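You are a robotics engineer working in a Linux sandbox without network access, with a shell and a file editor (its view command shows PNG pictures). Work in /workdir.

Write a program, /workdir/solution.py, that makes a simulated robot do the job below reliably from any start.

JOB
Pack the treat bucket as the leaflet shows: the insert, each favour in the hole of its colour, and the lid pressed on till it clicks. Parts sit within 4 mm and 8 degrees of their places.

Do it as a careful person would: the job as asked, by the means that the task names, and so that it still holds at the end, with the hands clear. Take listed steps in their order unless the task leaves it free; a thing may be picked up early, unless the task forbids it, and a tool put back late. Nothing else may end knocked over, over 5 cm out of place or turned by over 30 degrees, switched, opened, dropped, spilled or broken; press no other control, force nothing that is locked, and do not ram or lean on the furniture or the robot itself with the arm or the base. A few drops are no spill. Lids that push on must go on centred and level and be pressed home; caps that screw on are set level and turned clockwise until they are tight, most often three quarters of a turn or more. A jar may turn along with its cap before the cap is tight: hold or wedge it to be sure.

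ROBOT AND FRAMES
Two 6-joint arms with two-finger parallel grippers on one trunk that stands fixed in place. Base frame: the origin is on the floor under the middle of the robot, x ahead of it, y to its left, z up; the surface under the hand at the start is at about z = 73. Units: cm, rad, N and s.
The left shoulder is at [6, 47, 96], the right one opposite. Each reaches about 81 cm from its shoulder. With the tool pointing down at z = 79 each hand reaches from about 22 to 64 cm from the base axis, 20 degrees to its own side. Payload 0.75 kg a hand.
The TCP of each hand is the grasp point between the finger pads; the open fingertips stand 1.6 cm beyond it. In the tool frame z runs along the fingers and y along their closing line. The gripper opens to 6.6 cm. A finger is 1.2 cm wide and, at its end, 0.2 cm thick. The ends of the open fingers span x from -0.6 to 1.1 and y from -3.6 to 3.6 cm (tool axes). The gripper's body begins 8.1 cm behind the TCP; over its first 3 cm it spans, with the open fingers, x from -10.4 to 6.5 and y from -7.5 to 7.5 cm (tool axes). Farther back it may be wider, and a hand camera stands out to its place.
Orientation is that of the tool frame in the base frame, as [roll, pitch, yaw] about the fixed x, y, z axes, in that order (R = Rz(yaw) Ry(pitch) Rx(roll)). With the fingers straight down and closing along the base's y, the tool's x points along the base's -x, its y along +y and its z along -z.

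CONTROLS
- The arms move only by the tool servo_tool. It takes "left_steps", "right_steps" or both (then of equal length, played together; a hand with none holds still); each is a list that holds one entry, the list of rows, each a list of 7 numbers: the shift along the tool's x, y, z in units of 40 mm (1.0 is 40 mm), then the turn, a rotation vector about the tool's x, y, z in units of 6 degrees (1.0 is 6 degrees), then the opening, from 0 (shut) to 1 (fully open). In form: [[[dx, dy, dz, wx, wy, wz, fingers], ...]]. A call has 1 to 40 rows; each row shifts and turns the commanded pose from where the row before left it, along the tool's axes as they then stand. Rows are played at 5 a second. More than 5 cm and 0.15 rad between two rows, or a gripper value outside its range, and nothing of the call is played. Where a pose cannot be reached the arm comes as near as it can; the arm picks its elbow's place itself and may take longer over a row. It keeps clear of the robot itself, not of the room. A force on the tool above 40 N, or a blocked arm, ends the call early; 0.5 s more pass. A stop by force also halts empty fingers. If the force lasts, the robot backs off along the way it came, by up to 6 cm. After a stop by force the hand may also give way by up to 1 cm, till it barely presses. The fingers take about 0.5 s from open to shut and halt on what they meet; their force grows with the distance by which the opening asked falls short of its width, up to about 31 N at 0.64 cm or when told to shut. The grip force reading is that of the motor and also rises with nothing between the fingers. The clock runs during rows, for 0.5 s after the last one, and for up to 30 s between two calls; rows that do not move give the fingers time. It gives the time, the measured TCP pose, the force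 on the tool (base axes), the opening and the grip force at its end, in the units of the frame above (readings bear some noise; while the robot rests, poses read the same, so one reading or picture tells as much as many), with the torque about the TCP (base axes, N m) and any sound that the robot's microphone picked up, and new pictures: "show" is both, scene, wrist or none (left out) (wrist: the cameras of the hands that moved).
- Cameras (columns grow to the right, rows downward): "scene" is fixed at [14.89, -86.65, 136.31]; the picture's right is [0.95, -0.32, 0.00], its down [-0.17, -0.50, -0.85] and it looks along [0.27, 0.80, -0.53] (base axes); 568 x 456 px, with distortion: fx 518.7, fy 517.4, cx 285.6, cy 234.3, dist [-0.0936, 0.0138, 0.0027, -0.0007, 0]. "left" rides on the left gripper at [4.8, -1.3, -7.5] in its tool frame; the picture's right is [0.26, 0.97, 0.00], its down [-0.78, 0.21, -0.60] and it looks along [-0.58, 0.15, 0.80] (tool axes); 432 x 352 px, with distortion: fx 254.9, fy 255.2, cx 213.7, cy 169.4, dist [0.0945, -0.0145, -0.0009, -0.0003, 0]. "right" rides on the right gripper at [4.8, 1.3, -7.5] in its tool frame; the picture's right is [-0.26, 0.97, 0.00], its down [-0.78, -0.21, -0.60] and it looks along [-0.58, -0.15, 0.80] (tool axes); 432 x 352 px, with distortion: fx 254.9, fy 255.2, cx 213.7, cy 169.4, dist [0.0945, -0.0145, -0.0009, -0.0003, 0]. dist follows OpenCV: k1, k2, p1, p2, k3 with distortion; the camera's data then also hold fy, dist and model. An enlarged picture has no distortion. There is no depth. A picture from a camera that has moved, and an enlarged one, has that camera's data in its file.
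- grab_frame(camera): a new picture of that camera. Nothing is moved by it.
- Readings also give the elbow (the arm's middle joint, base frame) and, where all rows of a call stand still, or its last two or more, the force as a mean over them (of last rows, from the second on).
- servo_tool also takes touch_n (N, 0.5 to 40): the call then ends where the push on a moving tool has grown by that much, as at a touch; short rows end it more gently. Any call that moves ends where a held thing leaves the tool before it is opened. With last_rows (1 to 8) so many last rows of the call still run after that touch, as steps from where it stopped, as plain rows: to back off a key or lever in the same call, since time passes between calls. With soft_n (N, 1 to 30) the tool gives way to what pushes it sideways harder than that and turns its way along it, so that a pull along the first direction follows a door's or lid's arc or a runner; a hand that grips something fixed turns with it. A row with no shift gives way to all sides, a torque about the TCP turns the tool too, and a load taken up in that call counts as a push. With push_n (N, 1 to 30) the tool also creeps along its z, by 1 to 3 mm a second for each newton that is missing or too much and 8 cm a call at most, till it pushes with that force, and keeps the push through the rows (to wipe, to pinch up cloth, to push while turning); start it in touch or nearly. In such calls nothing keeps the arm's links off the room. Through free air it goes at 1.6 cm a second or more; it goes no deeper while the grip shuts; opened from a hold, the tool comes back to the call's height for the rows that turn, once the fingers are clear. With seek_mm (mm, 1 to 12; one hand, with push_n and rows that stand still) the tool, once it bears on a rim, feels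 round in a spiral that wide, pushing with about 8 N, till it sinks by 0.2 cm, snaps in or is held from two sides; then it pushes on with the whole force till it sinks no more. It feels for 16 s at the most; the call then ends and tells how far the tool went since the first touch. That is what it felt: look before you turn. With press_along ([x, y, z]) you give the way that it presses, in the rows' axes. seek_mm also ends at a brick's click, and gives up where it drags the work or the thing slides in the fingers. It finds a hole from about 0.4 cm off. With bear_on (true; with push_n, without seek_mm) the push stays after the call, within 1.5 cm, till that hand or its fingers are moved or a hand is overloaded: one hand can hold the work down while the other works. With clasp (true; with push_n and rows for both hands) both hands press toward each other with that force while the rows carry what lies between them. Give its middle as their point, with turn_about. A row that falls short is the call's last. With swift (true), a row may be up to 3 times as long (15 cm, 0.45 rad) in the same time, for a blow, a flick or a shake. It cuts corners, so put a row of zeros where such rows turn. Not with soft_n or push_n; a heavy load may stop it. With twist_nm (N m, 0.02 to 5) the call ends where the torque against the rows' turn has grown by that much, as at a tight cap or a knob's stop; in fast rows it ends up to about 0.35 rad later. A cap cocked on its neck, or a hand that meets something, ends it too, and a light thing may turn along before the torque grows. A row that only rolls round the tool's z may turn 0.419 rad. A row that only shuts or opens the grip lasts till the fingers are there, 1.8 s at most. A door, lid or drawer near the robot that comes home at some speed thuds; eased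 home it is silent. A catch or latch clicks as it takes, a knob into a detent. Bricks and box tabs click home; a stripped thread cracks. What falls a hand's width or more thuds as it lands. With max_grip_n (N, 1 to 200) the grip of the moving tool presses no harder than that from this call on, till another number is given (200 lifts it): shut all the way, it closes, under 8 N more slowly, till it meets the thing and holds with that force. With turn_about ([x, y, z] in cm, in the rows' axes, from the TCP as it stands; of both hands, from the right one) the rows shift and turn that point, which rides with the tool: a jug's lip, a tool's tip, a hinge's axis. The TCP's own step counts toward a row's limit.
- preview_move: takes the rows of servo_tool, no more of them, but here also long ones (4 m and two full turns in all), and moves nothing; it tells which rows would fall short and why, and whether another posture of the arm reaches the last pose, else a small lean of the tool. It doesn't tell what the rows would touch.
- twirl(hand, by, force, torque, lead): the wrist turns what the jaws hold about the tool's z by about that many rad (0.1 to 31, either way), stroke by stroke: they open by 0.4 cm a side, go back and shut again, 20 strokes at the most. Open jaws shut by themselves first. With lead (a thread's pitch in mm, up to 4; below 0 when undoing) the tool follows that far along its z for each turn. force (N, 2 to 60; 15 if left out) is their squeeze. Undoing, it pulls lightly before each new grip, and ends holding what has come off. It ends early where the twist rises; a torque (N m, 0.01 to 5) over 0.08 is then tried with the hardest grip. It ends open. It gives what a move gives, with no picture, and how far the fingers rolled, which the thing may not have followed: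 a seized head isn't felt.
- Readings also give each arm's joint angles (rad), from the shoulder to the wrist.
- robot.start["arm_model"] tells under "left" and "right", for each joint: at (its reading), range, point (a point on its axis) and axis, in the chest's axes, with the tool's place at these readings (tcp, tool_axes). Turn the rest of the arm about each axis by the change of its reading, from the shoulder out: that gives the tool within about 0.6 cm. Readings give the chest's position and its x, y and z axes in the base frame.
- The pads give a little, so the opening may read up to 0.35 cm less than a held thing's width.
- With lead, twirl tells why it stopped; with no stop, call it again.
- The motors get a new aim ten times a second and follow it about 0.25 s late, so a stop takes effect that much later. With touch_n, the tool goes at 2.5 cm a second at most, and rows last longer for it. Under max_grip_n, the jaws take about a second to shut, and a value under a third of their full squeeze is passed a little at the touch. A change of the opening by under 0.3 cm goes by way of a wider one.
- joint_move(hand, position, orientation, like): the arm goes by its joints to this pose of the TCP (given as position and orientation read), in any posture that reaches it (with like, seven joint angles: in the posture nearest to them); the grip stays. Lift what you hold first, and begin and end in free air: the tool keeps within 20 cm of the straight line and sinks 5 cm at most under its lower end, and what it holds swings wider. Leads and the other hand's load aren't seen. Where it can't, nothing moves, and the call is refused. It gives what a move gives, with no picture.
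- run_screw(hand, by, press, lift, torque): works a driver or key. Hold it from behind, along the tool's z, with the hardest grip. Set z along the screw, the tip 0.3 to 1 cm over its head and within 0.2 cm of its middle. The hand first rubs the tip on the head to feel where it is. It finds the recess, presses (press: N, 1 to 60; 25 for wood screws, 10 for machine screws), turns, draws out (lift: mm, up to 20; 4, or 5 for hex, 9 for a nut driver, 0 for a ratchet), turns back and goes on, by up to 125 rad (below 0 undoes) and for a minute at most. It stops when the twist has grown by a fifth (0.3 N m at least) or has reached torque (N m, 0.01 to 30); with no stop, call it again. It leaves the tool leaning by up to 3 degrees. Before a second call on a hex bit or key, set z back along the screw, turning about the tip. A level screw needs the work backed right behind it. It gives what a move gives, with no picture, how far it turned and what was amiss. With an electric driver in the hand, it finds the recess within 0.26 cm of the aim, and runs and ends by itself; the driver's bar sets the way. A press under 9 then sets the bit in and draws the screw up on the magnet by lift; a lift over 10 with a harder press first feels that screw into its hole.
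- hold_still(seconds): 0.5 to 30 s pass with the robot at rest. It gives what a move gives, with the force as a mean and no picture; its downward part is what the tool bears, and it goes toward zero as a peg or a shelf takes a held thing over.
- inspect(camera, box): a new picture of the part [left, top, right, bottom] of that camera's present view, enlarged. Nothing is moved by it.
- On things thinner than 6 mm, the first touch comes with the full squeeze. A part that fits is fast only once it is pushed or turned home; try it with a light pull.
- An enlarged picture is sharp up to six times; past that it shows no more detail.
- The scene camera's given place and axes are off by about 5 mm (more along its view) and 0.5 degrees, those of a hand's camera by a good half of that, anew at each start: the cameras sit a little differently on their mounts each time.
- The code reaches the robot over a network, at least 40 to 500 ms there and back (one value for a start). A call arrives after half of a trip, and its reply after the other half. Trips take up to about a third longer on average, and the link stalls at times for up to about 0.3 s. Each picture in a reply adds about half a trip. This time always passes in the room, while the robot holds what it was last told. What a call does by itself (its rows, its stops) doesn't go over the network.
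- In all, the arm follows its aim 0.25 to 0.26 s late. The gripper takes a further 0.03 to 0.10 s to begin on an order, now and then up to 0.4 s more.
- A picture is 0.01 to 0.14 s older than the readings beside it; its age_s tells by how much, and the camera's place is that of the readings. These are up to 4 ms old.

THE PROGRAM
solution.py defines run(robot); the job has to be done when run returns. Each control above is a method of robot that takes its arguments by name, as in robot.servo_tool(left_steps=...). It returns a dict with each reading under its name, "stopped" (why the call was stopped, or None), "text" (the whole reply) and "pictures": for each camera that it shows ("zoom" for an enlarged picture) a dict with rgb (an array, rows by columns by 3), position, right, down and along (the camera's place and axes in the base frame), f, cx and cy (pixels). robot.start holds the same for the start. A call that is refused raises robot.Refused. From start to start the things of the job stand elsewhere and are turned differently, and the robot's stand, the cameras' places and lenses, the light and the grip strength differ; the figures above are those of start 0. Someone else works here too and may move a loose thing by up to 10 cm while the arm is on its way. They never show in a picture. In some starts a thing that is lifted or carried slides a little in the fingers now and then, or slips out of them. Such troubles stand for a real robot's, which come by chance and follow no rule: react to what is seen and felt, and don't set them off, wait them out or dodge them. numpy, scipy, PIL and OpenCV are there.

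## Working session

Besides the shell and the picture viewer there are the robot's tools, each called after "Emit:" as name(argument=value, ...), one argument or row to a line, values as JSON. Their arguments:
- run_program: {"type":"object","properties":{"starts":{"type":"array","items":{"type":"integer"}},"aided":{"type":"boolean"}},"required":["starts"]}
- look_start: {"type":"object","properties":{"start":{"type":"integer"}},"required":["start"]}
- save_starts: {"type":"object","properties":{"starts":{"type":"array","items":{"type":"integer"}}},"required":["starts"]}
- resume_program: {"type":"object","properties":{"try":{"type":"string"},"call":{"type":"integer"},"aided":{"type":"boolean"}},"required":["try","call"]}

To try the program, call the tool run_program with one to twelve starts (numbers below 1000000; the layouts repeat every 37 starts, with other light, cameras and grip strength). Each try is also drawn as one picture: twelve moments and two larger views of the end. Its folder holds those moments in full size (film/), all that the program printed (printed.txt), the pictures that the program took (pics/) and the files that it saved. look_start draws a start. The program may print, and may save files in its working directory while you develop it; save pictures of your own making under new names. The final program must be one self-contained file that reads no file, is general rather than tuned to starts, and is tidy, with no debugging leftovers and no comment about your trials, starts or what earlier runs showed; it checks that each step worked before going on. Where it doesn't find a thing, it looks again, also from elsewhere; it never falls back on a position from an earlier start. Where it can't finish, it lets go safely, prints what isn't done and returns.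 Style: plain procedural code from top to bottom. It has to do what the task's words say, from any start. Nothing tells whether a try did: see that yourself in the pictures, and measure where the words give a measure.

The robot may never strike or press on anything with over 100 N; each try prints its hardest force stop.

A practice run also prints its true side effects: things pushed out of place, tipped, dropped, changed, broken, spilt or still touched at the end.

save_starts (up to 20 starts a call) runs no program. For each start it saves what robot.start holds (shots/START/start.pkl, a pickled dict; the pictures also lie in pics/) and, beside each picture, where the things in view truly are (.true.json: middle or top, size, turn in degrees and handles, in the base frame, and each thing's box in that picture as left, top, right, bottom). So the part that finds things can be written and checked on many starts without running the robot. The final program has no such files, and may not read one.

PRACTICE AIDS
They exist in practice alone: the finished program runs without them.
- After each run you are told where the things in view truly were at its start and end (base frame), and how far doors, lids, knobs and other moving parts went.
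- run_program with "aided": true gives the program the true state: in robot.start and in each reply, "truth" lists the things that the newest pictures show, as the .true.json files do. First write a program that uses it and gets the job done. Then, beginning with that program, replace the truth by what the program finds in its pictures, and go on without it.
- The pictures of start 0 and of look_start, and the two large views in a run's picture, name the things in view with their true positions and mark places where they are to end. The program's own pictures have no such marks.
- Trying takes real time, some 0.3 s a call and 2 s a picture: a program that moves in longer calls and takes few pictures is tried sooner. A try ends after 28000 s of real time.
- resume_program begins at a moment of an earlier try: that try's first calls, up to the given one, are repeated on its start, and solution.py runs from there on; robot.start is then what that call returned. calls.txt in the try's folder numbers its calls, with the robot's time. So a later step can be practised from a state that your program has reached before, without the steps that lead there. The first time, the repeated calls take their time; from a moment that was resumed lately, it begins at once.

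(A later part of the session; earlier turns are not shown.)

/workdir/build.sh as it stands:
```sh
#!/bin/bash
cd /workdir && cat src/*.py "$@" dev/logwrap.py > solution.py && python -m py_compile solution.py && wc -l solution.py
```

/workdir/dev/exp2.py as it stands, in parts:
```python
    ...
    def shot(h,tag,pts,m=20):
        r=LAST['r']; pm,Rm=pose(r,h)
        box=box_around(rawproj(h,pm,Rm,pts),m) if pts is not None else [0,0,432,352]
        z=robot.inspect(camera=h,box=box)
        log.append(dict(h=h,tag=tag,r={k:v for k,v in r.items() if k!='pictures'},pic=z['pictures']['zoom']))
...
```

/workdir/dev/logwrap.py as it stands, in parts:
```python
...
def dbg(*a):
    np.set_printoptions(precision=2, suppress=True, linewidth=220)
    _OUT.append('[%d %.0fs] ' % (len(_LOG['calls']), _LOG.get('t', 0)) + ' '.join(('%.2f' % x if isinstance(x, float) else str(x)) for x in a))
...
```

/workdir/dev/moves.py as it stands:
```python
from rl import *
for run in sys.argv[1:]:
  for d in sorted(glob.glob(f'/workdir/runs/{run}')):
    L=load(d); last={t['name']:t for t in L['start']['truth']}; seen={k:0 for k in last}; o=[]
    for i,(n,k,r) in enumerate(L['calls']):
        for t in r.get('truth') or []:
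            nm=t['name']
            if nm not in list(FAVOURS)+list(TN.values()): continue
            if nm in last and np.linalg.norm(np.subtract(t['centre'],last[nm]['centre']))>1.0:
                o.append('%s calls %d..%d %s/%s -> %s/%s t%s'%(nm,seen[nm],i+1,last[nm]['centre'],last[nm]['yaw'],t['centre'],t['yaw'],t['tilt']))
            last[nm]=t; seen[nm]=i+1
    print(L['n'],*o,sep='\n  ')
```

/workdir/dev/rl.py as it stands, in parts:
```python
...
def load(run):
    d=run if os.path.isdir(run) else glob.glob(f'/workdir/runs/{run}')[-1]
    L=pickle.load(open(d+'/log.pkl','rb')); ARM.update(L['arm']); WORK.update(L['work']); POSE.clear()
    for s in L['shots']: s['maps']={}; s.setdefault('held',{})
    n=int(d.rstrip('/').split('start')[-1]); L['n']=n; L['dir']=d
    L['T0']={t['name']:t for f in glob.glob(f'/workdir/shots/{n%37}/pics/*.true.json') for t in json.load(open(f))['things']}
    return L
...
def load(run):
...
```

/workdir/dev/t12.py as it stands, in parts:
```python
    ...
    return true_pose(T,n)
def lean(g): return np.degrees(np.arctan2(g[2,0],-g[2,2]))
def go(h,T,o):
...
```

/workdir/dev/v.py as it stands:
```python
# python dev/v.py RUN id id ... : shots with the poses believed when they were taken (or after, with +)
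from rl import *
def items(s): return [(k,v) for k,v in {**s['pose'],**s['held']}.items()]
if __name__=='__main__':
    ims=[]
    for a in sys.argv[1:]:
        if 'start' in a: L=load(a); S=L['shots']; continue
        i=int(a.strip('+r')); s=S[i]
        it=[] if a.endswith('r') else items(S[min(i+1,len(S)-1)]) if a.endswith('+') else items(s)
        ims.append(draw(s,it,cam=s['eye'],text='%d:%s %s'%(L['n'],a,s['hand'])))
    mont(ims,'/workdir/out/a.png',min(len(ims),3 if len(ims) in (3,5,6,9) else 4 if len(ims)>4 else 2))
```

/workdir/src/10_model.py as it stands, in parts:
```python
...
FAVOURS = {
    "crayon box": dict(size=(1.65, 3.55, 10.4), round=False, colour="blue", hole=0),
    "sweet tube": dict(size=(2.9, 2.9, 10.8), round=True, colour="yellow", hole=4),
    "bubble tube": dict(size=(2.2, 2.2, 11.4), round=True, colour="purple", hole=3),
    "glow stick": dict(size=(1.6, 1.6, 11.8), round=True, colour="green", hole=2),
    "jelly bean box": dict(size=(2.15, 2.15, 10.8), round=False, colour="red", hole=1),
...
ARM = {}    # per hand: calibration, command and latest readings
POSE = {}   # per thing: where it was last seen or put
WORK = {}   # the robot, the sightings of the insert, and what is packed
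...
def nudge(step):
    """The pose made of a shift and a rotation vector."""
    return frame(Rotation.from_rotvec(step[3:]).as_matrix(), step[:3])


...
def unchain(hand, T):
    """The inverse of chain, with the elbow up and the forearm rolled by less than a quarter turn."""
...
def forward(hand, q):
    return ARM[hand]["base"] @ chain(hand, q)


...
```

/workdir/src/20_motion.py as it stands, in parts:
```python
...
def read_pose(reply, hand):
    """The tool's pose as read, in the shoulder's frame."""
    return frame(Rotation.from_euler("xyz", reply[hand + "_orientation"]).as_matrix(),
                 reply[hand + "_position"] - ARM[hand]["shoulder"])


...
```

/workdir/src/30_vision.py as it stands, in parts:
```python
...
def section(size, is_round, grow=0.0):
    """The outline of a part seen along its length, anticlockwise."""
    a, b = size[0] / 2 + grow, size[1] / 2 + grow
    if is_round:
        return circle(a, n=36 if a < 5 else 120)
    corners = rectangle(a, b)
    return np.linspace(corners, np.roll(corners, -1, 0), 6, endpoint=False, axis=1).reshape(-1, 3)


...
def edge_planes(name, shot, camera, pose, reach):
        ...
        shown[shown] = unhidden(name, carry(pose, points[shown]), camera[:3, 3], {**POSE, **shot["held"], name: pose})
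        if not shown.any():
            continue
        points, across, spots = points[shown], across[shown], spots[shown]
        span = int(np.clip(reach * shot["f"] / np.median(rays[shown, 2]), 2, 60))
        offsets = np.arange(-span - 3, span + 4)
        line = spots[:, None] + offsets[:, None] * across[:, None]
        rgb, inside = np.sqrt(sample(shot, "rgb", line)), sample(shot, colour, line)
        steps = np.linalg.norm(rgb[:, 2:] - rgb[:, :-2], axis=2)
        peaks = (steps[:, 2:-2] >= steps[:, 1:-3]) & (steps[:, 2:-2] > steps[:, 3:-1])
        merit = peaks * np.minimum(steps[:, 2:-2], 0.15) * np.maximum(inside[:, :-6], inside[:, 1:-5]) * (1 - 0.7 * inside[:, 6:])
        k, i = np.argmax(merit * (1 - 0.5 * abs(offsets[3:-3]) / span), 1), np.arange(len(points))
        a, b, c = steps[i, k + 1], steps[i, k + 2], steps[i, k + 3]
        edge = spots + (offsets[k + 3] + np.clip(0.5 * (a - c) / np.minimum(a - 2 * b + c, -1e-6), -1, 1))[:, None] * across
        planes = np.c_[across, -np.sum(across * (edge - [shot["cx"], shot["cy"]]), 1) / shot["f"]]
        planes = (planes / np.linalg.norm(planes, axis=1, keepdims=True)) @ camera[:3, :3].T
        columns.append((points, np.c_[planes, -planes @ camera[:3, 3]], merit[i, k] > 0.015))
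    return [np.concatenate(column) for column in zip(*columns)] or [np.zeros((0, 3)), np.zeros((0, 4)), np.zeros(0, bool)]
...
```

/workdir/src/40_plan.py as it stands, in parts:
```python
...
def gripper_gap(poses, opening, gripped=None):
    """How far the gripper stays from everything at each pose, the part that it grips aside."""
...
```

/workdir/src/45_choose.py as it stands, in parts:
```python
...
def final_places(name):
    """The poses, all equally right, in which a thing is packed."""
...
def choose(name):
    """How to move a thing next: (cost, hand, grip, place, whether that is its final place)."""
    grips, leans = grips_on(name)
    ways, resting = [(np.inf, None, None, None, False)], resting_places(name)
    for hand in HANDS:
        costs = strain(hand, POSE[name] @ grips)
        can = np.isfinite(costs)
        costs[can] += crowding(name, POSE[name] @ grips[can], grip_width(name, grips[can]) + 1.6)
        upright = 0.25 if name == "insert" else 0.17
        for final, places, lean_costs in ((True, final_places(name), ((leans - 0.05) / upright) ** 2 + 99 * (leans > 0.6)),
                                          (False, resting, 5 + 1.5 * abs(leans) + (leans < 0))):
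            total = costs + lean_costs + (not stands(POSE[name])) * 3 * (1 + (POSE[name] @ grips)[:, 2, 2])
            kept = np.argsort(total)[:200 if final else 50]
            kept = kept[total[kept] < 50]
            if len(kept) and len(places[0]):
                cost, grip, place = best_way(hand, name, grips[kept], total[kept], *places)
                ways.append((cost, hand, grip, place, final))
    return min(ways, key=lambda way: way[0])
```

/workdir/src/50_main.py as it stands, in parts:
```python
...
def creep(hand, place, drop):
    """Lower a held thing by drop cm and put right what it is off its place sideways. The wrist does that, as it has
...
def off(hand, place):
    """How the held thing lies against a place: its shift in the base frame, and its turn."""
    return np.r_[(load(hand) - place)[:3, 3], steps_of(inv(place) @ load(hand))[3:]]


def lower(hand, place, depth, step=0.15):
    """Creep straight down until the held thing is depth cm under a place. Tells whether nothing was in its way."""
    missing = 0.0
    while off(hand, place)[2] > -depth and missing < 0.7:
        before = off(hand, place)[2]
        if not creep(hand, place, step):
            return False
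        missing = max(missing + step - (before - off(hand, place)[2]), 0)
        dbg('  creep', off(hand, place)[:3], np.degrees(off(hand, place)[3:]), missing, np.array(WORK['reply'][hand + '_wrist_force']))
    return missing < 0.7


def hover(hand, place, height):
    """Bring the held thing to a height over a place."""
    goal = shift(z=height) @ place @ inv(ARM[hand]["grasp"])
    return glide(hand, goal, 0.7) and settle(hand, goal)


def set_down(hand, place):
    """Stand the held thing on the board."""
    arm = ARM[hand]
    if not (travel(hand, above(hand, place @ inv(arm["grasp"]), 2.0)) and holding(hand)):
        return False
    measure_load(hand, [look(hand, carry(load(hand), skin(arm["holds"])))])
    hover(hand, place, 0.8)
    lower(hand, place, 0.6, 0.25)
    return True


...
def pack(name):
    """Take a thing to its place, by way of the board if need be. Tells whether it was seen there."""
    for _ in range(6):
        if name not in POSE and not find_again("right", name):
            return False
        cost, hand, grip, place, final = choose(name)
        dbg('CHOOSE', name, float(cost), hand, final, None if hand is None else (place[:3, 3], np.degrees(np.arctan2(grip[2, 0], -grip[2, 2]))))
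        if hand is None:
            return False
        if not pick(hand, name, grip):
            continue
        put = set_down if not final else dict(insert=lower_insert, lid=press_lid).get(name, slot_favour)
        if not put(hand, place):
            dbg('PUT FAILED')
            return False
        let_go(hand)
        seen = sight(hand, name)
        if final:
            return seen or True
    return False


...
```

```bash
cd /workdir && export OMP_NUM_THREADS=1 && python - <<'E'
s=open('src/30_vision.py').read()
s=s.replace("np.linspace(corners, np.roll(corners, -1, 0), 6, endpoint=False, axis=1)","np.linspace(corners, np.roll(corners, -1, 0), 9, endpoint=False, axis=1)")
s=s.replace('''        steps = np.linalg.norm(rgb[:, 2:] - rgb[:, :-2], axis=2)
''','''        if name in shot["held"] and name in FAVOURS:      # seen so nearly edge on, its gloss hides its colour
            inside = np.maximum(inside, 0.3)
        steps = np.linalg.norm(rgb[:, 2:] - rgb[:, :-2], axis=2)
''')
open('src/30_vision.py','w').write(s)

s=open('src/45_choose.py').read()
s=s.replace('''        upright = 0.25 if name == "insert" else 0.17
        for final, places, lean_costs in ((True, final_places(name), ((leans - 0.05) / upright) ** 2 + 99 * (leans > 0.6)),
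''','''        least, most = (-0.27, 0.1) if name in FAVOURS else (-0.3, 0.6)      # a favour's foot has to be in the picture
        for final, places, lean_costs in ((True, final_places(name), (leans / 0.15) ** 2 + 99 * ((leans < least) | (leans > most))),
''')
open('src/45_choose.py','w').write(s)

s=open('src/50_main.py').read()
a=s.index('def lower(hand'); b=s.index('def hover(')
s=s[:a]+'''def lower(hand, place, depth, step=0.15):
    """Creep straight down until the held thing is depth cm under a place. Tells whether nothing was in its way."""
    for _ in range(6):
        if np.abs(off(hand, place)[[0, 1, 5]] / [0.06, 0.06, 0.012]).max() < 1 or not creep(hand, place, 0.03):
            break
        dbg('  align', off(hand, place)[:3], np.degrees(off(hand, place)[3:]))
    slack = 0.75        # how much farther to command without a move: at first the joints' play has to be taken up
    while off(hand, place)[2] > -depth and slack > 0:
        before = off(hand, place)[2]
        if not creep(hand, place, step):
            return False
        gone = before - off(hand, place)[2]
        slack = 0.35 if gone > 0.6 * step else slack - step + gone
        dbg('  creep', off(hand, place)[:3], np.degrees(off(hand, place)[3:]), slack, np.array(WORK['reply'][hand + '_wrist_force']))
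    return slack > 0


'''+s[b:]
s=s.replace("lower(hand, place, 0.6, 0.25)","lower(hand, place, 0.6, 0.22)")
open('src/50_main.py','w').write(s)
E
sed -i 's/def lean(g): return np.degrees(np.arctan2(g\[2,0\],-g\[2,2\]))/def lean(g): return np.degrees(np.arctan2(-g[2,0],-g[2,2]))/' dev/t12.py
sed -i "s/np.degrees(np.arctan2(grip\[2, 0\], -grip\[2, 2\]))))/round(float(np.degrees(np.arctan2(-grip[2, 0], -grip[2, 2]))))))/" src/50_main.py
./build.sh; (python dev/t12.py $(seq 0 18) > out/a.txt 2>&1 &) ; (python dev/t12.py $(seq 19 36) > out/b.txt 2>&1 &)
```

```text
1272 solution.py
```

Emit:
run_program(
  starts=[0,5,9,3],
  aided=true,
)

```text
start 0: the program ran to its end; ended at 347 s after 175 calls; force stops 1, the hardest at 41 N; side effects: treat insert is still touched; picture: runs/011_start0/film.png
truly, at the start (base frame, cm): treat bucket middle [38.1, -13.7, 81.1], turned -103.0 degrees; card insert middle [38.7, 13.1, 79.9], turned 176.0 degrees; bubble tube middle [51.7, 2.7, 79.8], turned -91.0 degrees; sweet tube middle [43.9, 27.4, 79.3], turned -140.0 degrees; crayon box middle [59.3, 13.8, 79.1], turned -108.0 degrees; jelly bean box middle [51.8, 8.5, 79.5], turned -91.0 degrees; glow stick middle [52.0, 20.1, 80.0], turned -91.0 degrees; bucket lid middle [43.1, -36.6, 75.8], turned 103.0 degrees; bucket kit board middle [49.0, -12.5, 73.4], turned -91.0 degrees; winding peg middle [46.5, 62.2, 76.1], turned -90.0 degrees; winding peg middle [46.5, 57.8, 76.1], turned -90.0 degrees; leaflet middle [67.3, -12.8, 87.2], turned -91.0 degrees; favour holder middle [51.9, 14.6, 74.5], turned -91.0 degrees
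truly, at the end (base frame, cm): treat bucket middle [31.6, -10.8, 81.7], turned -143.0 degrees; card insert middle [22.8, 13.9, 78.5], turned -119.0 degrees; bubble tube middle [51.7, 2.7, 79.8], turned -91.0 degrees; sweet tube middle [43.9, 27.4, 79.3], turned -140.0 degrees; crayon box middle [27.2, 5.0, 75.7], turned 180.0 degrees; jelly bean box middle [51.8, 8.5, 79.5], turned -91.0 degrees; glow stick middle [52.0, 20.1, 80.0], turned -91.0 degrees; bucket lid middle [43.1, -36.6, 75.8], turned 103.0 degrees; ball of twine middle [30.7, -62.6, 76.6], turned -96.0 degrees; winding peg middle [46.5, 57.8, 76.1], turned -90.0 degrees; winding peg middle [46.5, 62.2, 76.1], turned -90.0 degrees; winding peg middle [51.0, 62.2, 76.1], turned -90.0 degrees; spool spindle middle [55.5, 57.8, 79.0], turned -90.0 degrees; crank handle middle [55.5, 62.2, 77.3], turned -90.0 degrees; pumpkin shade middle [46.5, -69.8, 74.9], turned -70.0 degrees
failed crayon box

start 5: the program ran to its end; ended at 335 s after 144 calls; force stops 0; side effects: none; picture: runs/011_start5/film.png
truly, at the start (base frame, cm): treat bucket middle [39.0, -14.5, 81.1], turned -90.0 degrees; card insert middle [34.5, 7.0, 79.9], turned -65.0 degrees; bubble tube middle [49.5, 0.8, 79.8], turned -90.0 degrees; sweet tube middle [58.7, 21.6, 79.3], turned -80.0 degrees; crayon box middle [31.4, 19.8, 79.1], turned -12.0 degrees; jelly bean box middle [49.5, 6.6, 79.5], turned -90.0 degrees; glow stick middle [49.5, 18.2, 80.0], turned -90.0 degrees; bucket lid middle [34.4, -36.1, 75.8], turned 16.0 degrees; favour holder middle [49.5, 12.6, 74.5], turned -90.0 degrees; bucket kit board middle [47.0, -14.5, 73.4], turned -90.0 degrees
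truly, at the end (base frame, cm): treat bucket middle [39.0, -14.5, 81.1], turned -89.0 degrees; card insert middle [39.1, -14.4, 80.8], turned -74.0 degrees; bubble tube middle [49.5, 0.8, 79.8], turned -90.0 degrees; sweet tube middle [58.7, 21.6, 79.3], turned -80.0 degrees; crayon box middle [26.0, -4.1, 79.1], turned -75.0 degrees; jelly bean box middle [49.5, 6.6, 79.5], turned -90.0 degrees; glow stick middle [49.5, 18.2, 80.0], turned -90.0 degrees; bucket lid middle [34.4, -36.1, 75.8], turned 16.0 degrees; winding peg middle [46.5, 57.8, 76.1], turned -90.0 degrees; ball of twine middle [30.4, -66.3, 76.6], turned -103.0 degrees; winding peg middle [46.5, 62.2, 76.1], turned -90.0 degrees; winding peg middle [51.0, 57.8, 76.1], turned -90.0 degrees; winding peg middle [51.0, 62.2, 76.1], turned -90.0 degrees; spool spindle middle [55.5, 57.8, 79.0], turned -90.0 degrees; crank handle middle [55.5, 62.2, 77.3], turned -90.0 degrees; pumpkin shade middle [46.5, -69.8, 74.9], turned -70.0 degrees
failed crayon box

start 9: the program ran to its end; ended at 688 s after 473 calls; force stops 0; side effects: none; picture: runs/011_start9/film.png
truly, at the start (base frame, cm): treat bucket middle [40.1, -16.5, 81.1], turned 96.0 degrees; card insert middle [36.3, 4.8, 79.9], turned 45.0 degrees; bubble tube middle [52.1, 2.0, 79.8], turned -89.0 degrees; sweet tube middle [44.5, 29.2, 79.3], turned -128.0 degrees; crayon box middle [57.8, 20.9, 79.1], turned 36.0 degrees; jelly bean box middle [52.1, 7.8, 79.5], turned -89.0 degrees; glow stick middle [52.0, 19.4, 80.0], turned -89.0 degrees; bucket lid middle [44.7, -40.2, 75.8], turned 6.0 degrees; bucket kit board middle [49.8, -13.4, 73.4], turned -89.0 degrees; favour holder middle [52.0, 13.8, 74.5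], turned -89.0 degrees; leaflet middle [68.1, -13.2, 87.2], turned -89.0 degrees
truly, at the end (base frame, cm): treat bucket middle [40.3, -16.5, 81.1], turned 96.0 degrees; card insert middle [40.3, -16.4, 80.8], turned 31.0 degrees; bubble tube middle [44.6, -18.2, 80.7], turned -6.0 degrees; sweet tube middle [43.3, -13.0, 80.4], turned -169.0 degrees; crayon box middle [37.9, -12.4, 80.2], turned 31.0 degrees; jelly bean box middle [30.6, -7.8, 75.0], turned -155.0 degrees; glow stick middle [40.0, -21.0, 80.9], turned -93.0 degrees; bucket lid middle [44.7, -40.2, 75.8], turned 6.0 degrees; ball of twine middle [33.0, -62.9, 76.6], turned -74.0 degrees; winding peg middle [46.5, 57.8, 76.1], turned -90.0 degrees; winding peg middle [46.5, 62.2, 76.1], turned -90.0 degrees; winding peg middle [51.0, 57.8, 76.1], turned -90.0 degrees; winding peg middle [51.0, 62.2, 76.1], turned -90.0 degrees; spool spindle middle [55.5, 57.8, 79.0], turned -90.0 degrees; cauldron shade middle [47.5, -62.5, 74.6], turned -90.0 degrees; crank handle middle [55.5, 62.2, 77.3], turned -90.0 degrees
failed jelly bean box

start 3: the program ran to its end; ended at 669 s after 442 calls; force stops 0; side effects: none; picture: runs/011_start3/film.png
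truly, at the start (base frame, cm): treat bucket middle [43.7, -9.4, 81.1], turned -90.0 degrees; card insert middle [37.1, 12.1, 79.9], turned -173.0 degrees; bubble tube middle [54.1, 6.0, 79.8], turned -90.0 degrees; sweet tube middle [43.6, 29.7, 79.3], turned 78.0 degrees; crayon box middle [63.0, 17.9, 79.1], turned -142.0 degrees; jelly bean box middle [54.1, 11.8, 79.5], turned -90.0 degrees; glow stick middle [54.1, 23.4, 80.0], turned -90.0 degrees; bucket lid middle [41.3, -33.7, 75.8], turned 178.0 degrees; favour holder middle [54.1, 17.8, 74.5], turned -90.0 degrees; bucket kit board middle [51.7, -9.4, 73.4], turned -90.0 degrees; leaflet middle [70.1, -9.3, 87.2], turned -90.0 degrees
truly, at the end (base frame, cm): treat bucket middle [43.7, -9.5, 81.1], turned -91.0 degrees; card insert middle [43.6, -9.5, 80.8], turned 151.0 degrees; bubble tube middle [43.1, -5.0, 80.7], turned 127.0 degrees; sweet tube middle [39.2, -8.5, 80.4], turned -24.0 degrees; crayon box middle [41.5, -13.5, 80.2], turned 151.0 degrees; jelly bean box middle [53.7, 12.0, 79.5], turned -91.0 degrees; glow stick middle [47.9, -7.5, 80.9], turned -156.0 degrees; bucket lid middle [41.3, -33.7, 75.8], turned 178.0 degrees; ball of twine middle [37.2, -58.9, 76.6], turned -74.0 degrees; winding peg middle [51.5, 62.8, 76.1], turned -90.0 degrees; cauldron shade middle [52.5, -57.5, 74.6], turned -90.0 degrees; winding peg middle [51.5, 67.2, 76.1], turned -90.0 degrees; winding peg middle [56.0, 62.8, 76.1], turned -90.0 degrees; pumpkin shade middle [51.5, -64.8, 74.9], turned -70.0 degrees
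failed jelly bean box
```

```bash
cd /workdir && cat > dev/d.sh <<'E'
#!/bin/bash
# d.sh RUN [pattern to start from] : the log without the routine lines
grep -v "calib\|locate\|creep\|align\|at grip" /workdir/runs/$1/dbg.txt | sed -n "/${2:-.}/,\$p" | sed 's/array(//; s/  */ /g' | cut -c1-${4:-170} | head -${3:-60}
E
chmod +x dev/d.sh; dev/d.sh 011_start0 "CHOOSE crayon" 30; echo; dev/d.sh 011_start5 "CHOOSE crayon" 30; echo; dev/d.sh 011_start9 "CHOOSE jelly" 20; echo;  dev/d.sh 011_start3 "CHOOSE jelly" 20; grep -c BLOCKED runs/011_*/dbg.txt; python dev/moves.py 011_start0 | tail -12
```

```text
[104 208s] CHOOSE crayon box 6.32 left False ([27.82, -1.96, 73.9 ]), 25)
[109 218s] sight left crayon box 27 [-0.1 0.11 0.02] [ 0.01 -0.16 0.94] [0.89]
[115 227s] gripped crayon box 3.49 3.55 [-0.32 0.18 -0.19 0.01 -0.01 0. ]
[118 233s] load crayon box [28] [0. 0.01 0.01] [0.02 0.1 0.27] 1.00 [0.06 0.03 0.02]
[130 245s] sight left crayon box 29 [ 0. -0.01 0.03] [ 0.26 0.29 -0.27] [0.97]
[130 245s] CHOOSE crayon box 0.13 right True ([ 36.79, -17.53, 84.4 ]), 0)
[134 256s] sight right crayon box 30 [0.29 0.44 0.06] [-0.06 -0.02 60.7 ] [0.07 0.11 0.14 0.1 0.08 0.11]
[138 262s] CHOOSE crayon box 7.57 left False ([27.82, -1.96, 73.9 ]), 75)
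[142 276s] sight left crayon box 33 [ 0.65 -11.33 -0.62] [-128.65 124.39 1.07] [0.47 0.44 0.48 0.52]
[159 306s] CHOOSE crayon box 0.13 right True ([ 36.79, -17.53, 84.4 ]), 0)
[162 315s] sight right crayon box 42 [ 0.56 -0.43 0.01] [-0.29 -1.32 -6.34] [0.14 0.08 0.07 0.11 0.08 0.13]
[166 321s] CHOOSE crayon box 9.78 left False ([27.82, -1.96, 73.9 ]), 75)
[170 332s] sight left crayon box 45 [ 0.17 -0.12 0.99] [-1.37 -2.02 89.09] [0.28 0.28 0.42 0.42]
[174 341s] CHOOSE crayon box inf None False None

[81 211s] CHOOSE crayon box 5.58 left False ([25.5 , -4.31, 73.9 ]), 0)
[85 220s] sight left crayon box 25 [ 0.02 0.05 -0.13] [ 0.14 0.28 -2.68] [0.64 0.09 0.31 0.28 0.25 0.64]
[92 232s] gripped crayon box 1.62 1.65 [-0.07 -0.22 -0.15 0. -0. -0. ]
[95 238s] load crayon box [26] [ 0.23 -0.1 -0.05] [ 0.1 -0.6 0.09] 0.81 [0.03 0.02 0.09]
[107 253s] sight left crayon box 27 [-0.09 0.03 0.03] [ 0.33 0.25 -0.04] [0.65 0.52 0.15 0.24 0.27 0.65]
[107 253s] CHOOSE crayon box 2.21 right True ([ 43.06, -13.51, 74.87]), -10)
[111 266s] sight right crayon box 28 [-0.1 0.06 0.22] [ 0.28 -0.48 0.07] [0.46 0.15 0.13 0. 0.13 0.43]
[115 273s] CHOOSE crayon box 2.21 right True ([ 43.06, -13.51, 74.87]), -10)
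[118 280s] sight right crayon box 31 [ 0.07 -0.1 0.02] [ 1.52 -0.53 -179.95] [0.51 0.18 0.13 0.07 0.13 0.52]
[122 288s] CHOOSE crayon box 2.21 right True ([ 43.06, -13.51, 74.87]), -10)
[125 294s] sight right crayon box 34 [ 0.01 -0.07 0.29] [ 1.3 -0.29 -179.01] [0.49 0.12 0.12 0. 0.11 0.51]
[129 302s] CHOOSE crayon box 2.21 right True ([ 43.06, -13.51, 74.87]), -10)
[132 308s] sight right crayon box 37 [-0.2 0.01 0.21] [0.51 0.11 0.31] [0.47 0.13 0.16 0. 0.07 0.45]
[136 316s] CHOOSE crayon box 2.21 right True ([ 43.06, -13.51, 74.87]), -10)
[139 322s] sight right crayon box 40 [0.07 0.05 0.07] [ 0.23 -0.35 0.16] [0.55 0.1 0.06 0. 0.14 0.55]

[417 596s] CHOOSE jelly bean box 5.99 left False ([32.37, -2.53, 73.9 ]), 15)
[421 606s] sight left jelly bean box 66 [-1.05 0.05 0.45] [ 0.11 0.09 60.31] [0.27 0.3 0.27 0.36 0.68 0.28]
[421 606s] CHOOSE jelly bean box 6.16 left False ([23.3 , -9.95, 73.9 ]), 20)
[424 611s] sight left jelly bean box 67 [ 0.42 0.27 -0.16] [-1.03 -1.2 1.4 ] [0.94]
[432 621s] gripped jelly bean box 2.11 2.15 [ 0.08 0.02 0.14 0. -0. 0.01]
[435 626s] load jelly bean box [68] [-0.22 0.31 0.1 ] [ 1.5 0.2 -1.91] 0.81 [0.02 0.04 0.03]
[451 641s] sight left jelly bean box 69 [ 0.26 -0.24 -0.13] [-0.92 -0.64 3.23] [0.93]
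[451 641s] CHOOSE jelly bean box 1.46 right True ([ 35.23, -17.97, 74.98]), 0)
[455 653s] sight right jelly bean box 70 [0.08 0.03 0.01] [-0.03 0.05 10.36] [0.06 0.08 0.06 0.03 0.06 0.07]
[472 681s] CHOOSE jelly bean box inf None False None

[414 624s] CHOOSE jelly bean box 5.92 left False ([28.67, -4.22, 73.9 ]), 15)
[418 634s] sight left jelly bean box 59 [-0.59 0.48 0.25] [-0.26 -0.02 16.71] [0.77 0.77 0.77 0.43 0.45 0.45]
[418 634s] CHOOSE jelly bean box 5.85 left False ([27.18, -5.72, 73.9 ]), 10)
[421 637s] sight left jelly bean box 60 [ 0.15 0.22 -0.05] [-1.44 -0.48 91.3 ] [0.61 0.61 0.61 0.3 0.6 0.62]
[421 637s] CHOOSE jelly bean box 5.95 left False ([27.17, -2.72, 73.9 ]), 10)
[424 640s] sight left jelly bean box 61 [0.05 0.1 0.01] [-0.25 0.76 90.11] [0.56 0.56 0.3 0.25 0.5 0.57]
[424 640s] CHOOSE jelly bean box 5.91 left False ([28.67, -4.22, 73.9 ]), 10)
[427 642s] sight left jelly bean box 62 [0.02 0.1 0.05] [0.2 0.41 0.15] [0.52 0.52 0.32 0.27 0.52 0.52]
[431 649s] CHOOSE jelly bean box 5.90 left False ([28.67, 1.78, 73.9 ]), 10)
[434 656s] sight left jelly bean box 65 [0.12 0.26 0.02] [ 0.55 -1.77 89.96] [0.59 0.59 0.59 0.29 0.62 0.6 ]
[434 656s] CHOOSE jelly bean box 5.89 left False ([27.18, -8.72, 73.9 ]), 10)
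[437 658s] sight left jelly bean box 66 [0.04 0.09 0.01] [-0.15 -0.62 0.12] [0.54 0.53 0.32 0.26 0.54 0.53]
runs/011_start0/dbg.txt:0
runs/011_start3/dbg.txt:0
runs/011_start5/dbg.txt:0
runs/011_start9/dbg.txt:2
  card insert calls 59..60 [38.5, 13.3, 81.3]/176.0 -> [29.4, 3.6, 81.8]/165.0 t0
  card insert calls 61..62 [29.4, 3.6, 81.8]/165.0 -> [29.5, 3.7, 80.5]/165.0 t0
  treat bucket calls 76..77 [38.1, -13.7, 81.1]/-103.0 -> [43.5, -17.7, 81.1]/-102.0 t0
  card insert calls 86..87 [29.7, 3.6, 80.0]/165.0 -> [29.6, 3.1, 80.9]/165.0 t1
  card insert calls 87..88 [29.6, 3.1, 80.9]/165.0 -> [38.2, -13.5, 96.2]/150.0 t1
  card insert calls 89..90 [38.2, -13.5, 96.2]/150.0 -> [38.1, -13.2, 94.2]/150.0 t1
  crayon box calls 116..117 [58.9, 14.1, 79.6]/-108.0 -> [26.7, -1.9, 81.2]/-150.0 t0
  crayon box calls 118..119 [26.7, -1.9, 81.2]/-150.0 -> [26.7, -2.0, 80.0]/-150.0 t0
  treat bucket calls 132..133 [43.5, -17.9, 81.1]/-103.0 -> [33.3, -9.6, 81.7]/-131.0 t83
  card insert calls 132..133 [38.1, -14.0, 94.3]/149.0 -> [22.8, 13.9, 78.5]/-119.0 t137
  crayon box calls 132..133 [27.0, -2.1, 79.1]/-150.0 -> [27.2, 5.0, 75.7]/-180.0 t90
  treat bucket calls 140..141 [33.2, -9.6, 81.7]/-142.0 -> [31.8, -10.6, 81.7]/-142.0 t83
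```

View /workdir/runs/011_start0/film.png

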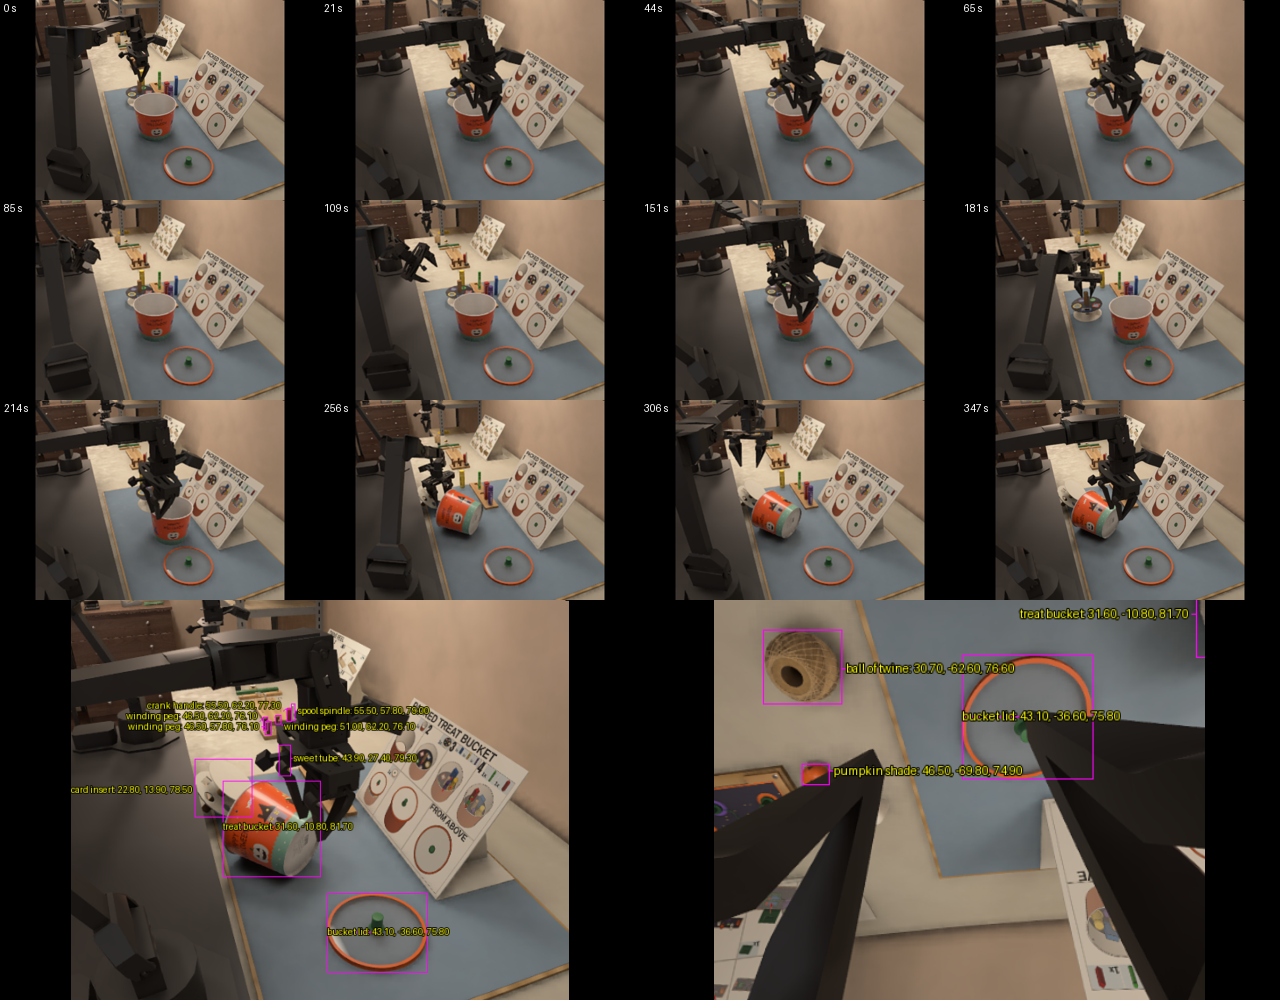

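```bash
cd /workdir && export OMP_NUM_THREADS=1 && python dev/v.py 011_start3 59 59+ 60+ 62+ 011_start5 28 31 011_start9 69 70; python dev/moves.py 011_start9 | tail -5; python dev/moves.py 011_start5 | head -3;python dev/moves.py 011_start3 | head -3; sed -n 449,456p runs/011_start9/calls.txt; cat out/a.txt out/b.txt | cut -c1-200
```

```text
  glow stick calls 389..390 [39.8, -21.1, 88.9]/-94.0 -> [39.9, -21.1, 87.1]/-93.0 t0
  glow stick calls 407..408 [39.9, -21.0, 85.2]/-93.0 -> [39.9, -20.9, 81.7]/-93.0 t0
  jelly bean box calls 433..434 [51.5, 8.0, 80.3]/-88.0 -> [23.6, -9.5, 81.5]/-167.0 t1
  jelly bean box calls 435..436 [23.6, -9.5, 81.5]/-167.0 -> [24.1, -9.4, 80.1]/-164.0 t0
  jelly bean box calls 451..452 [24.2, -9.6, 79.3]/-164.0 -> [30.6, -7.8, 75.0]/-155.0 t90
5
  card insert calls 63..64 [34.4, 6.6, 80.7]/-65.0 -> [38.8, -14.5, 96.4]/-75.0 t2
  card insert calls 65..66 [38.8, -14.5, 96.3]/-75.0 -> [38.9, -14.6, 88.7]/-75.0 t1
3
  card insert calls 61..62 [36.9, 11.8, 80.5]/-173.0 -> [60.4, -43.4, 81.9]/105.0 t0
  card insert calls 63..64 [60.4, -43.4, 81.9]/105.0 -> [60.5, -42.9, 80.7]/105.0 t1
449 638.8 s servo_tool
450 641.3 s servo_tool
451 641.4 s inspect
452 647.4 s servo_tool
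453 648.4 s servo_tool
454 653.3 s servo_tool
455 653.4 s inspect
456 656.1 s servo_tool
0 |ins l0:7 R0:0 |cra l25:6 R-10:2 |swe l0:6 R0:2 |bub l25:6 R0:1 |glo l0:5 R0:0 |jel l15:6 R0:2 |lid R0:2 948 9s
1 |ins l0:7 R0:0 |cra l0:6 R-10:2 |swe l5:6 R0:2 |bub l20:6 R0:1 |glo l0:5 R0:0 |jel l10:6 R0:2 |lid R0:2 928 10s
2 |ins R-5:1 |cra l20:6 R-10:2 |swe l-65:10 R0:2 |bub r25:6 R5:1 |glo l5:6 R0:0 |jel l40:7 R0:2 |lid R0:2 913 7s
3 |ins r35:7 R0:0 |cra l30:6 R-10:2 |swe l0:6 R0:2 |bub l25:6 R0:1 |glo l0:5 R5:0 |jel l15:6 R0:2 |lid R0:2 911 7s
4 |ins R0:0 |cra l10:6 R-10:2 |swe l0:6 R5:2 |bub r30:6 R0:1 |glo l0:6 R0:0 |jel l35:7 R0:2 |lid R0:2 740 7s
5 |ins R10:2 |cra l0:6 R-10:2 |swe l10:6 R0:2 |bub R-15:6 |glo l0:5 R0:0 |jel l15:6 R0:2 |lid R0:2 855 7s
6 |ins R-5:1 |cra l0:6 R-10:2 |swe l45:7 R0:2 |bub r25:6 R5:1 |glo l10:6 R0:0 |jel l40:8 R0:2 |lid R0:2 827 8s
7 |ins R15:4 |cra l5:6 R-10:2 |swe R-10:4 |bub R-15:6 |glo l0:6 R0:0 |jel l15:6 R0:2 |lid R0:2 696 5s
8 |ins l0:6 R0:0 |cra l30:6 R-10:2 |swe l75:8 R0:2 |bub R-15:6 |glo l0:5 R0:0 |jel l15:6 R0:2 |lid R0:2 849 6s
9 |ins R10:1 |cra l10:6 R-10:2 |swe l0:5 R5:2 |bub l25:6 R0:1 |glo l0:5 R0:0 |jel l20:6 R0:2 |lid R0:2 829 7s
10 |ins R0:0 |cra l20:6 R5:3 |swe l0:6 R0:2 |bub R-10:3 |glo l0:6 R0:0 |jel l25:6 R0:2 |lid R0:2 741 7s
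11 |ins R15:5 |cra !NONE |swe l20:6 R-5:1 |bub l25:6 R0:1 |glo l0:5 R0:0 |jel l15:6 R0:1 |lid R0:2 747 6s
12 |ins R15:5 |cra l0:6 R-10:2 |swe l0:6 R0:2 |bub l30:6 R0:1 |glo l0:6 R0:0 |jel l20:6 R0:2 |lid R0:2 864 7s
13 |ins R10:2 |cra l0:6 R-10:2 |swe l35:6 R0:2 |bub l35:7 R0:1 |glo l5:6 R5:0 |jel l35:7 R0:2 |lid R0:2 826 6s
14 |ins R0:0 |cra l65:8 R-10:2 |swe l15:6 R0:2 |bub R-15:6 |glo l10:6 R0:0 |jel l40:8 R0:2 |lid R0:2 824 6s
15 |ins R10:2 |cra l0:6 R-10:2 |swe l75:8 R0:2 |bub R-15:6 |glo l0:6 R0:0 |jel l15:6 R0:2 |lid R0:2 828 6s
16 |ins R10:1 |cra l0:6 R-10:2 |swe l0:6 R0:2 |bub R-15:6 |glo l0:5 R0:0 |jel l15:6 R0:2 |lid R0:2 801 7s
17 |ins L10:2 |cra L-5:4 |swe L-15:6 |bub l20:6 R0:1 |glo L-10:4 |jel L0:2 |lid R0:2 558 4s
18 |ins R10:3 |cra l5:6 R-10:2 |swe l35:7 R0:2 |bub l25:6 R0:1 |glo l0:5 R0:0 |jel l15:6 R0:2 |lid R0:2 879 7s
19 |ins r50:8 R0:0 |cra l0:6 R-10:2 |swe l30:6 R0:2 |bub l35:8 R0:1 |glo l10:6 R5:1 |jel l40:7 R5:3 |lid R0:2 870 8s
20 |ins l0:6 R0:0 |cra l0:6 R-10:2 |swe R-10:5 |bub l25:6 R0:1 |glo l0:5 R0:0 |jel l15:6 R5:2 |lid R0:2 846 7s
21 |ins R-10:3 |cra l5:6 R-10:2 |swe l15:6 R0:2 |bub R0:1 |glo l0:6 R0:0 |jel R5:4 |lid R0:2 707 7s
22 |ins R10:3 |cra l0:6 R-10:2 |swe l0:5 R0:2 |bub l20:6 R0:1 |glo l0:5 R0:0 |jel l10:6 R0:2 |lid R0:2 882 9s
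23 |ins l0:7 R5:0 |cra l0:6 R-10:2 |swe l0:6 R0:2 |bub l30:6 R0:1 |glo l0:6 R-10:2 |jel l20:6 R-5:5 |lid R5:2 948 7s
24 |ins l0:6 R0:0 |cra l5:6 R-10:2 |swe l0:6 R0:2 |bub l25:6 R0:1 |glo l0:5 R0:0 |jel l15:6 R0:2 |lid R0:2 935 7s
25 |ins R-5:1 |cra l0:6 R-10:2 |swe l0:6 R0:2 |bub r25:6 R5:1 |glo l10:6 R0:0 |jel l40:8 R0:2 |lid R0:2 809 6s
26 |ins l0:8 R10:2 |cra l35:7 R-10:2 |swe l10:6 R0:2 |bub l20:6 R0:1 |glo l0:6 R0:0 |jel l10:6 R0:2 |lid R0:2 926 8s
27 |ins L5:0 |cra l75:13 R-5:3 |swe l75:10 R0:2 |bub L0:1 |glo L0:0 |jel L-10:6 |lid R0:2 670 7s
28 |ins L25:10 |cra R-10:3 |swe R0:2 |bub l25:6 R0:1 |glo l0:5 R5:0 |jel l15:6 R0:2 |lid R0:2 719 7s
29 |ins l0:7 R5:0 |cra l5:6 R-10:2 |swe l0:6 R0:2 |bub l10:6 R0:1 |glo l0:6 R0:0 |jel l0:6 R5:3 |lid R0:2 901 8s
30 |ins R0:0 |cra l0:6 R-10:2 |swe l0:6 R0:2 |bub R-10:2 |glo l5:6 R0:0 |jel r35:7 R0:2 |lid R0:2 721 6s
31 |ins l0:8 R0:0 |cra l0:6 R-10:2 |swe R0:2 |bub l35:7 R0:1 |glo l0:6 R5:0 |jel l30:6 R0:2 |lid R0:2 833 6s
32 |ins R0:0 |cra l0:6 R-10:2 |swe l0:5 R0:2 |bub R-15:6 |glo l0:5 R0:0 |jel l15:6 R0:2 |lid R0:2 796 6s
33 |ins l0:6 R0:0 |cra l5:6 R-10:2 |swe l0:6 R0:2 |bub R-10:3 |glo l0:5 R5:0 |jel l0:6 R0:2 |lid R0:2 839 8s
34 |ins L15:4 |cra L-5:5 |swe l0:6 R0:2 |bub l5:6 R0:1 |glo l0:6 R0:0 |jel L5:5 |lid R0:2 723 6s
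35 |ins l0:7 R5:0 |cra l0:6 R-10:2 |swe l10:6 R0:2 |bub l30:6 R0:1 |glo l0:5 R0:0 |jel l20:6 R5:2 |lid R0:2 903 7s
36 |ins l0:8 R5:1 |cra l0:6 R-10:2 |swe !NONE |bub l35:7 R-5:1 |glo l5:6 R5:1 |jel l30:6 R0:2 |lid R0:2 763 6s
```

View /workdir/out/a.png

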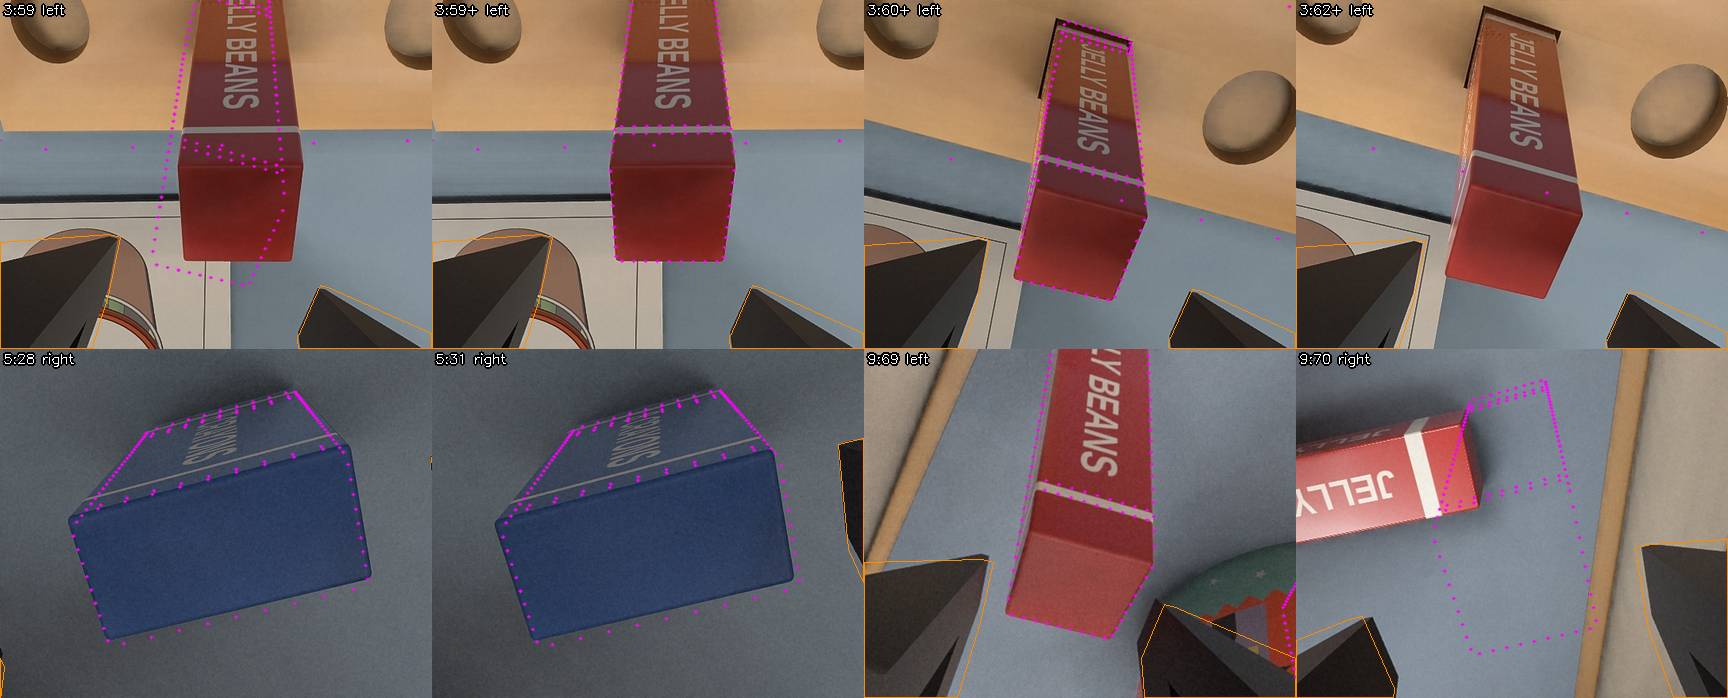

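```bash
cd /workdir && export OMP_NUM_THREADS=1 && python - <<'E'
import sys; sys.path.insert(0,'dev')
from rl import *
L=load('011_start9'); S=L['shots']; POSE.update(S[70]['pose'])
print(POSE['jelly bean box'][:3,3])
for c in range(447,454):
    n,k,r=L['calls'][c]; print(c+1,n,list(k),len(list(k.values())[0][0]) if n=='servo_tool' else '',r.get('time'),r.get('left_position'),r.get('left_orientation'),r.get('left_grip_width'),[ (t['centre'],t['tilt']) for t in r.get('truth') or [] if 'jelly' in t['name']])
r=L['calls'][449][2]; T=read_pose(r,'left')
for row in L['calls'][451][1]['left_steps'][0][:12]:
    T=T@nudge(np.r_[np.array(row[:3])*4,np.radians(np.array(row[3:6])*6)])
    q=unchain('left',T); W=forward('left',q+ARM['left']['errors'][:6]); print(W[:3,3],q,gripper_gap(W[None],3.1))
E
ls runs/011_start9/film
```

```text
[ 23.68 -10.32  73.72]
448 servo_tool ['left_steps'] 1 637.6 [24.02, -10.56, 82.96] [3.077, 0.396, 1.805] 2.11 [([24.2, -9.6, 79.3], 0)]
449 servo_tool ['left_steps'] 3 638.8 [23.91, -10.45, 82.39] [3.084, 0.39, 1.806] 3.14 [([24.2, -9.6, 79.3], 0)]
450 servo_tool ['left_steps'] 9 641.3 [23.96, -10.19, 86.37] [3.077, 0.372, 1.806] 3.14 [([24.2, -9.6, 79.3], 0)]
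451 inspect ['camera', 'box']  None None None None [([24.2, -9.6, 79.3], 0)]
452 servo_tool ['left_steps'] 24 647.4 [30.02, 45.01, 105.84] [3.072, 0.021, 3.035] 3.14 [([30.6, -7.8, 75.0], 90)]
453 servo_tool ['right_steps'] 1 648.4 [30.0, 45.01, 105.82] [3.072, 0.019, 3.035] 3.14 [([30.6, -7.8, 75.0], 90)]
454 servo_tool ['right_steps'] 21 653.3 [29.94, 45.0, 105.78] [3.072, 0.018, 3.037] 3.14 [([30.6, -7.8, 75.0], 90)]
[24.73 -8.1  85.74] [ 1.25  0.71  1.22 -0.06  0.88 -0.01] [-0.19]
[26.51 -6.61 86.84] [ 1.21  0.67  1.25 -0.06  0.91 -0.01] [1.52]
[28.69 -4.54 88.25] [ 1.17  0.62  1.28 -0.07  0.94 -0.  ] [4.82]
[30.7  -2.33 89.63] [ 1.12  0.58  1.31 -0.07  0.97 -0.  ] [7.71]
[32.53  0.03 90.99] [ 1.07  0.53  1.35 -0.07  1.    0.  ] [9.04]
[34.17  2.5  92.32] [ 1.02  0.48  1.38 -0.08  1.03  0.01] [10.81]
[35.61  5.09 93.62] [ 0.97  0.43  1.41 -0.08  1.06  0.01] [13.09]
[36.84  7.77 94.88] [ 0.92  0.38  1.45 -0.08  1.09  0.01] [14.41]
[37.96 10.63 96.11] [ 0.87  0.33  1.48 -0.09  1.12  0.02] [15.62]
[38.73 13.47 97.29] [ 0.82  0.28  1.51 -0.09  1.15  0.02] [16.77]
[39.27 16.35 98.43] [ 0.77  0.23  1.55 -0.1   1.19  0.03] [17.18]
[39.57 19.26 99.51] [ 0.72  0.17  1.59 -0.1   1.22  0.03] [18.18]
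00_0s.png
01_29s.png
02_66s.png
03_103s.png
04_139s.png
05_179s.png
06_228s.png
07_289s.png
08_364s.png
09_454s.png
10_559s.png
11_688s.png
```

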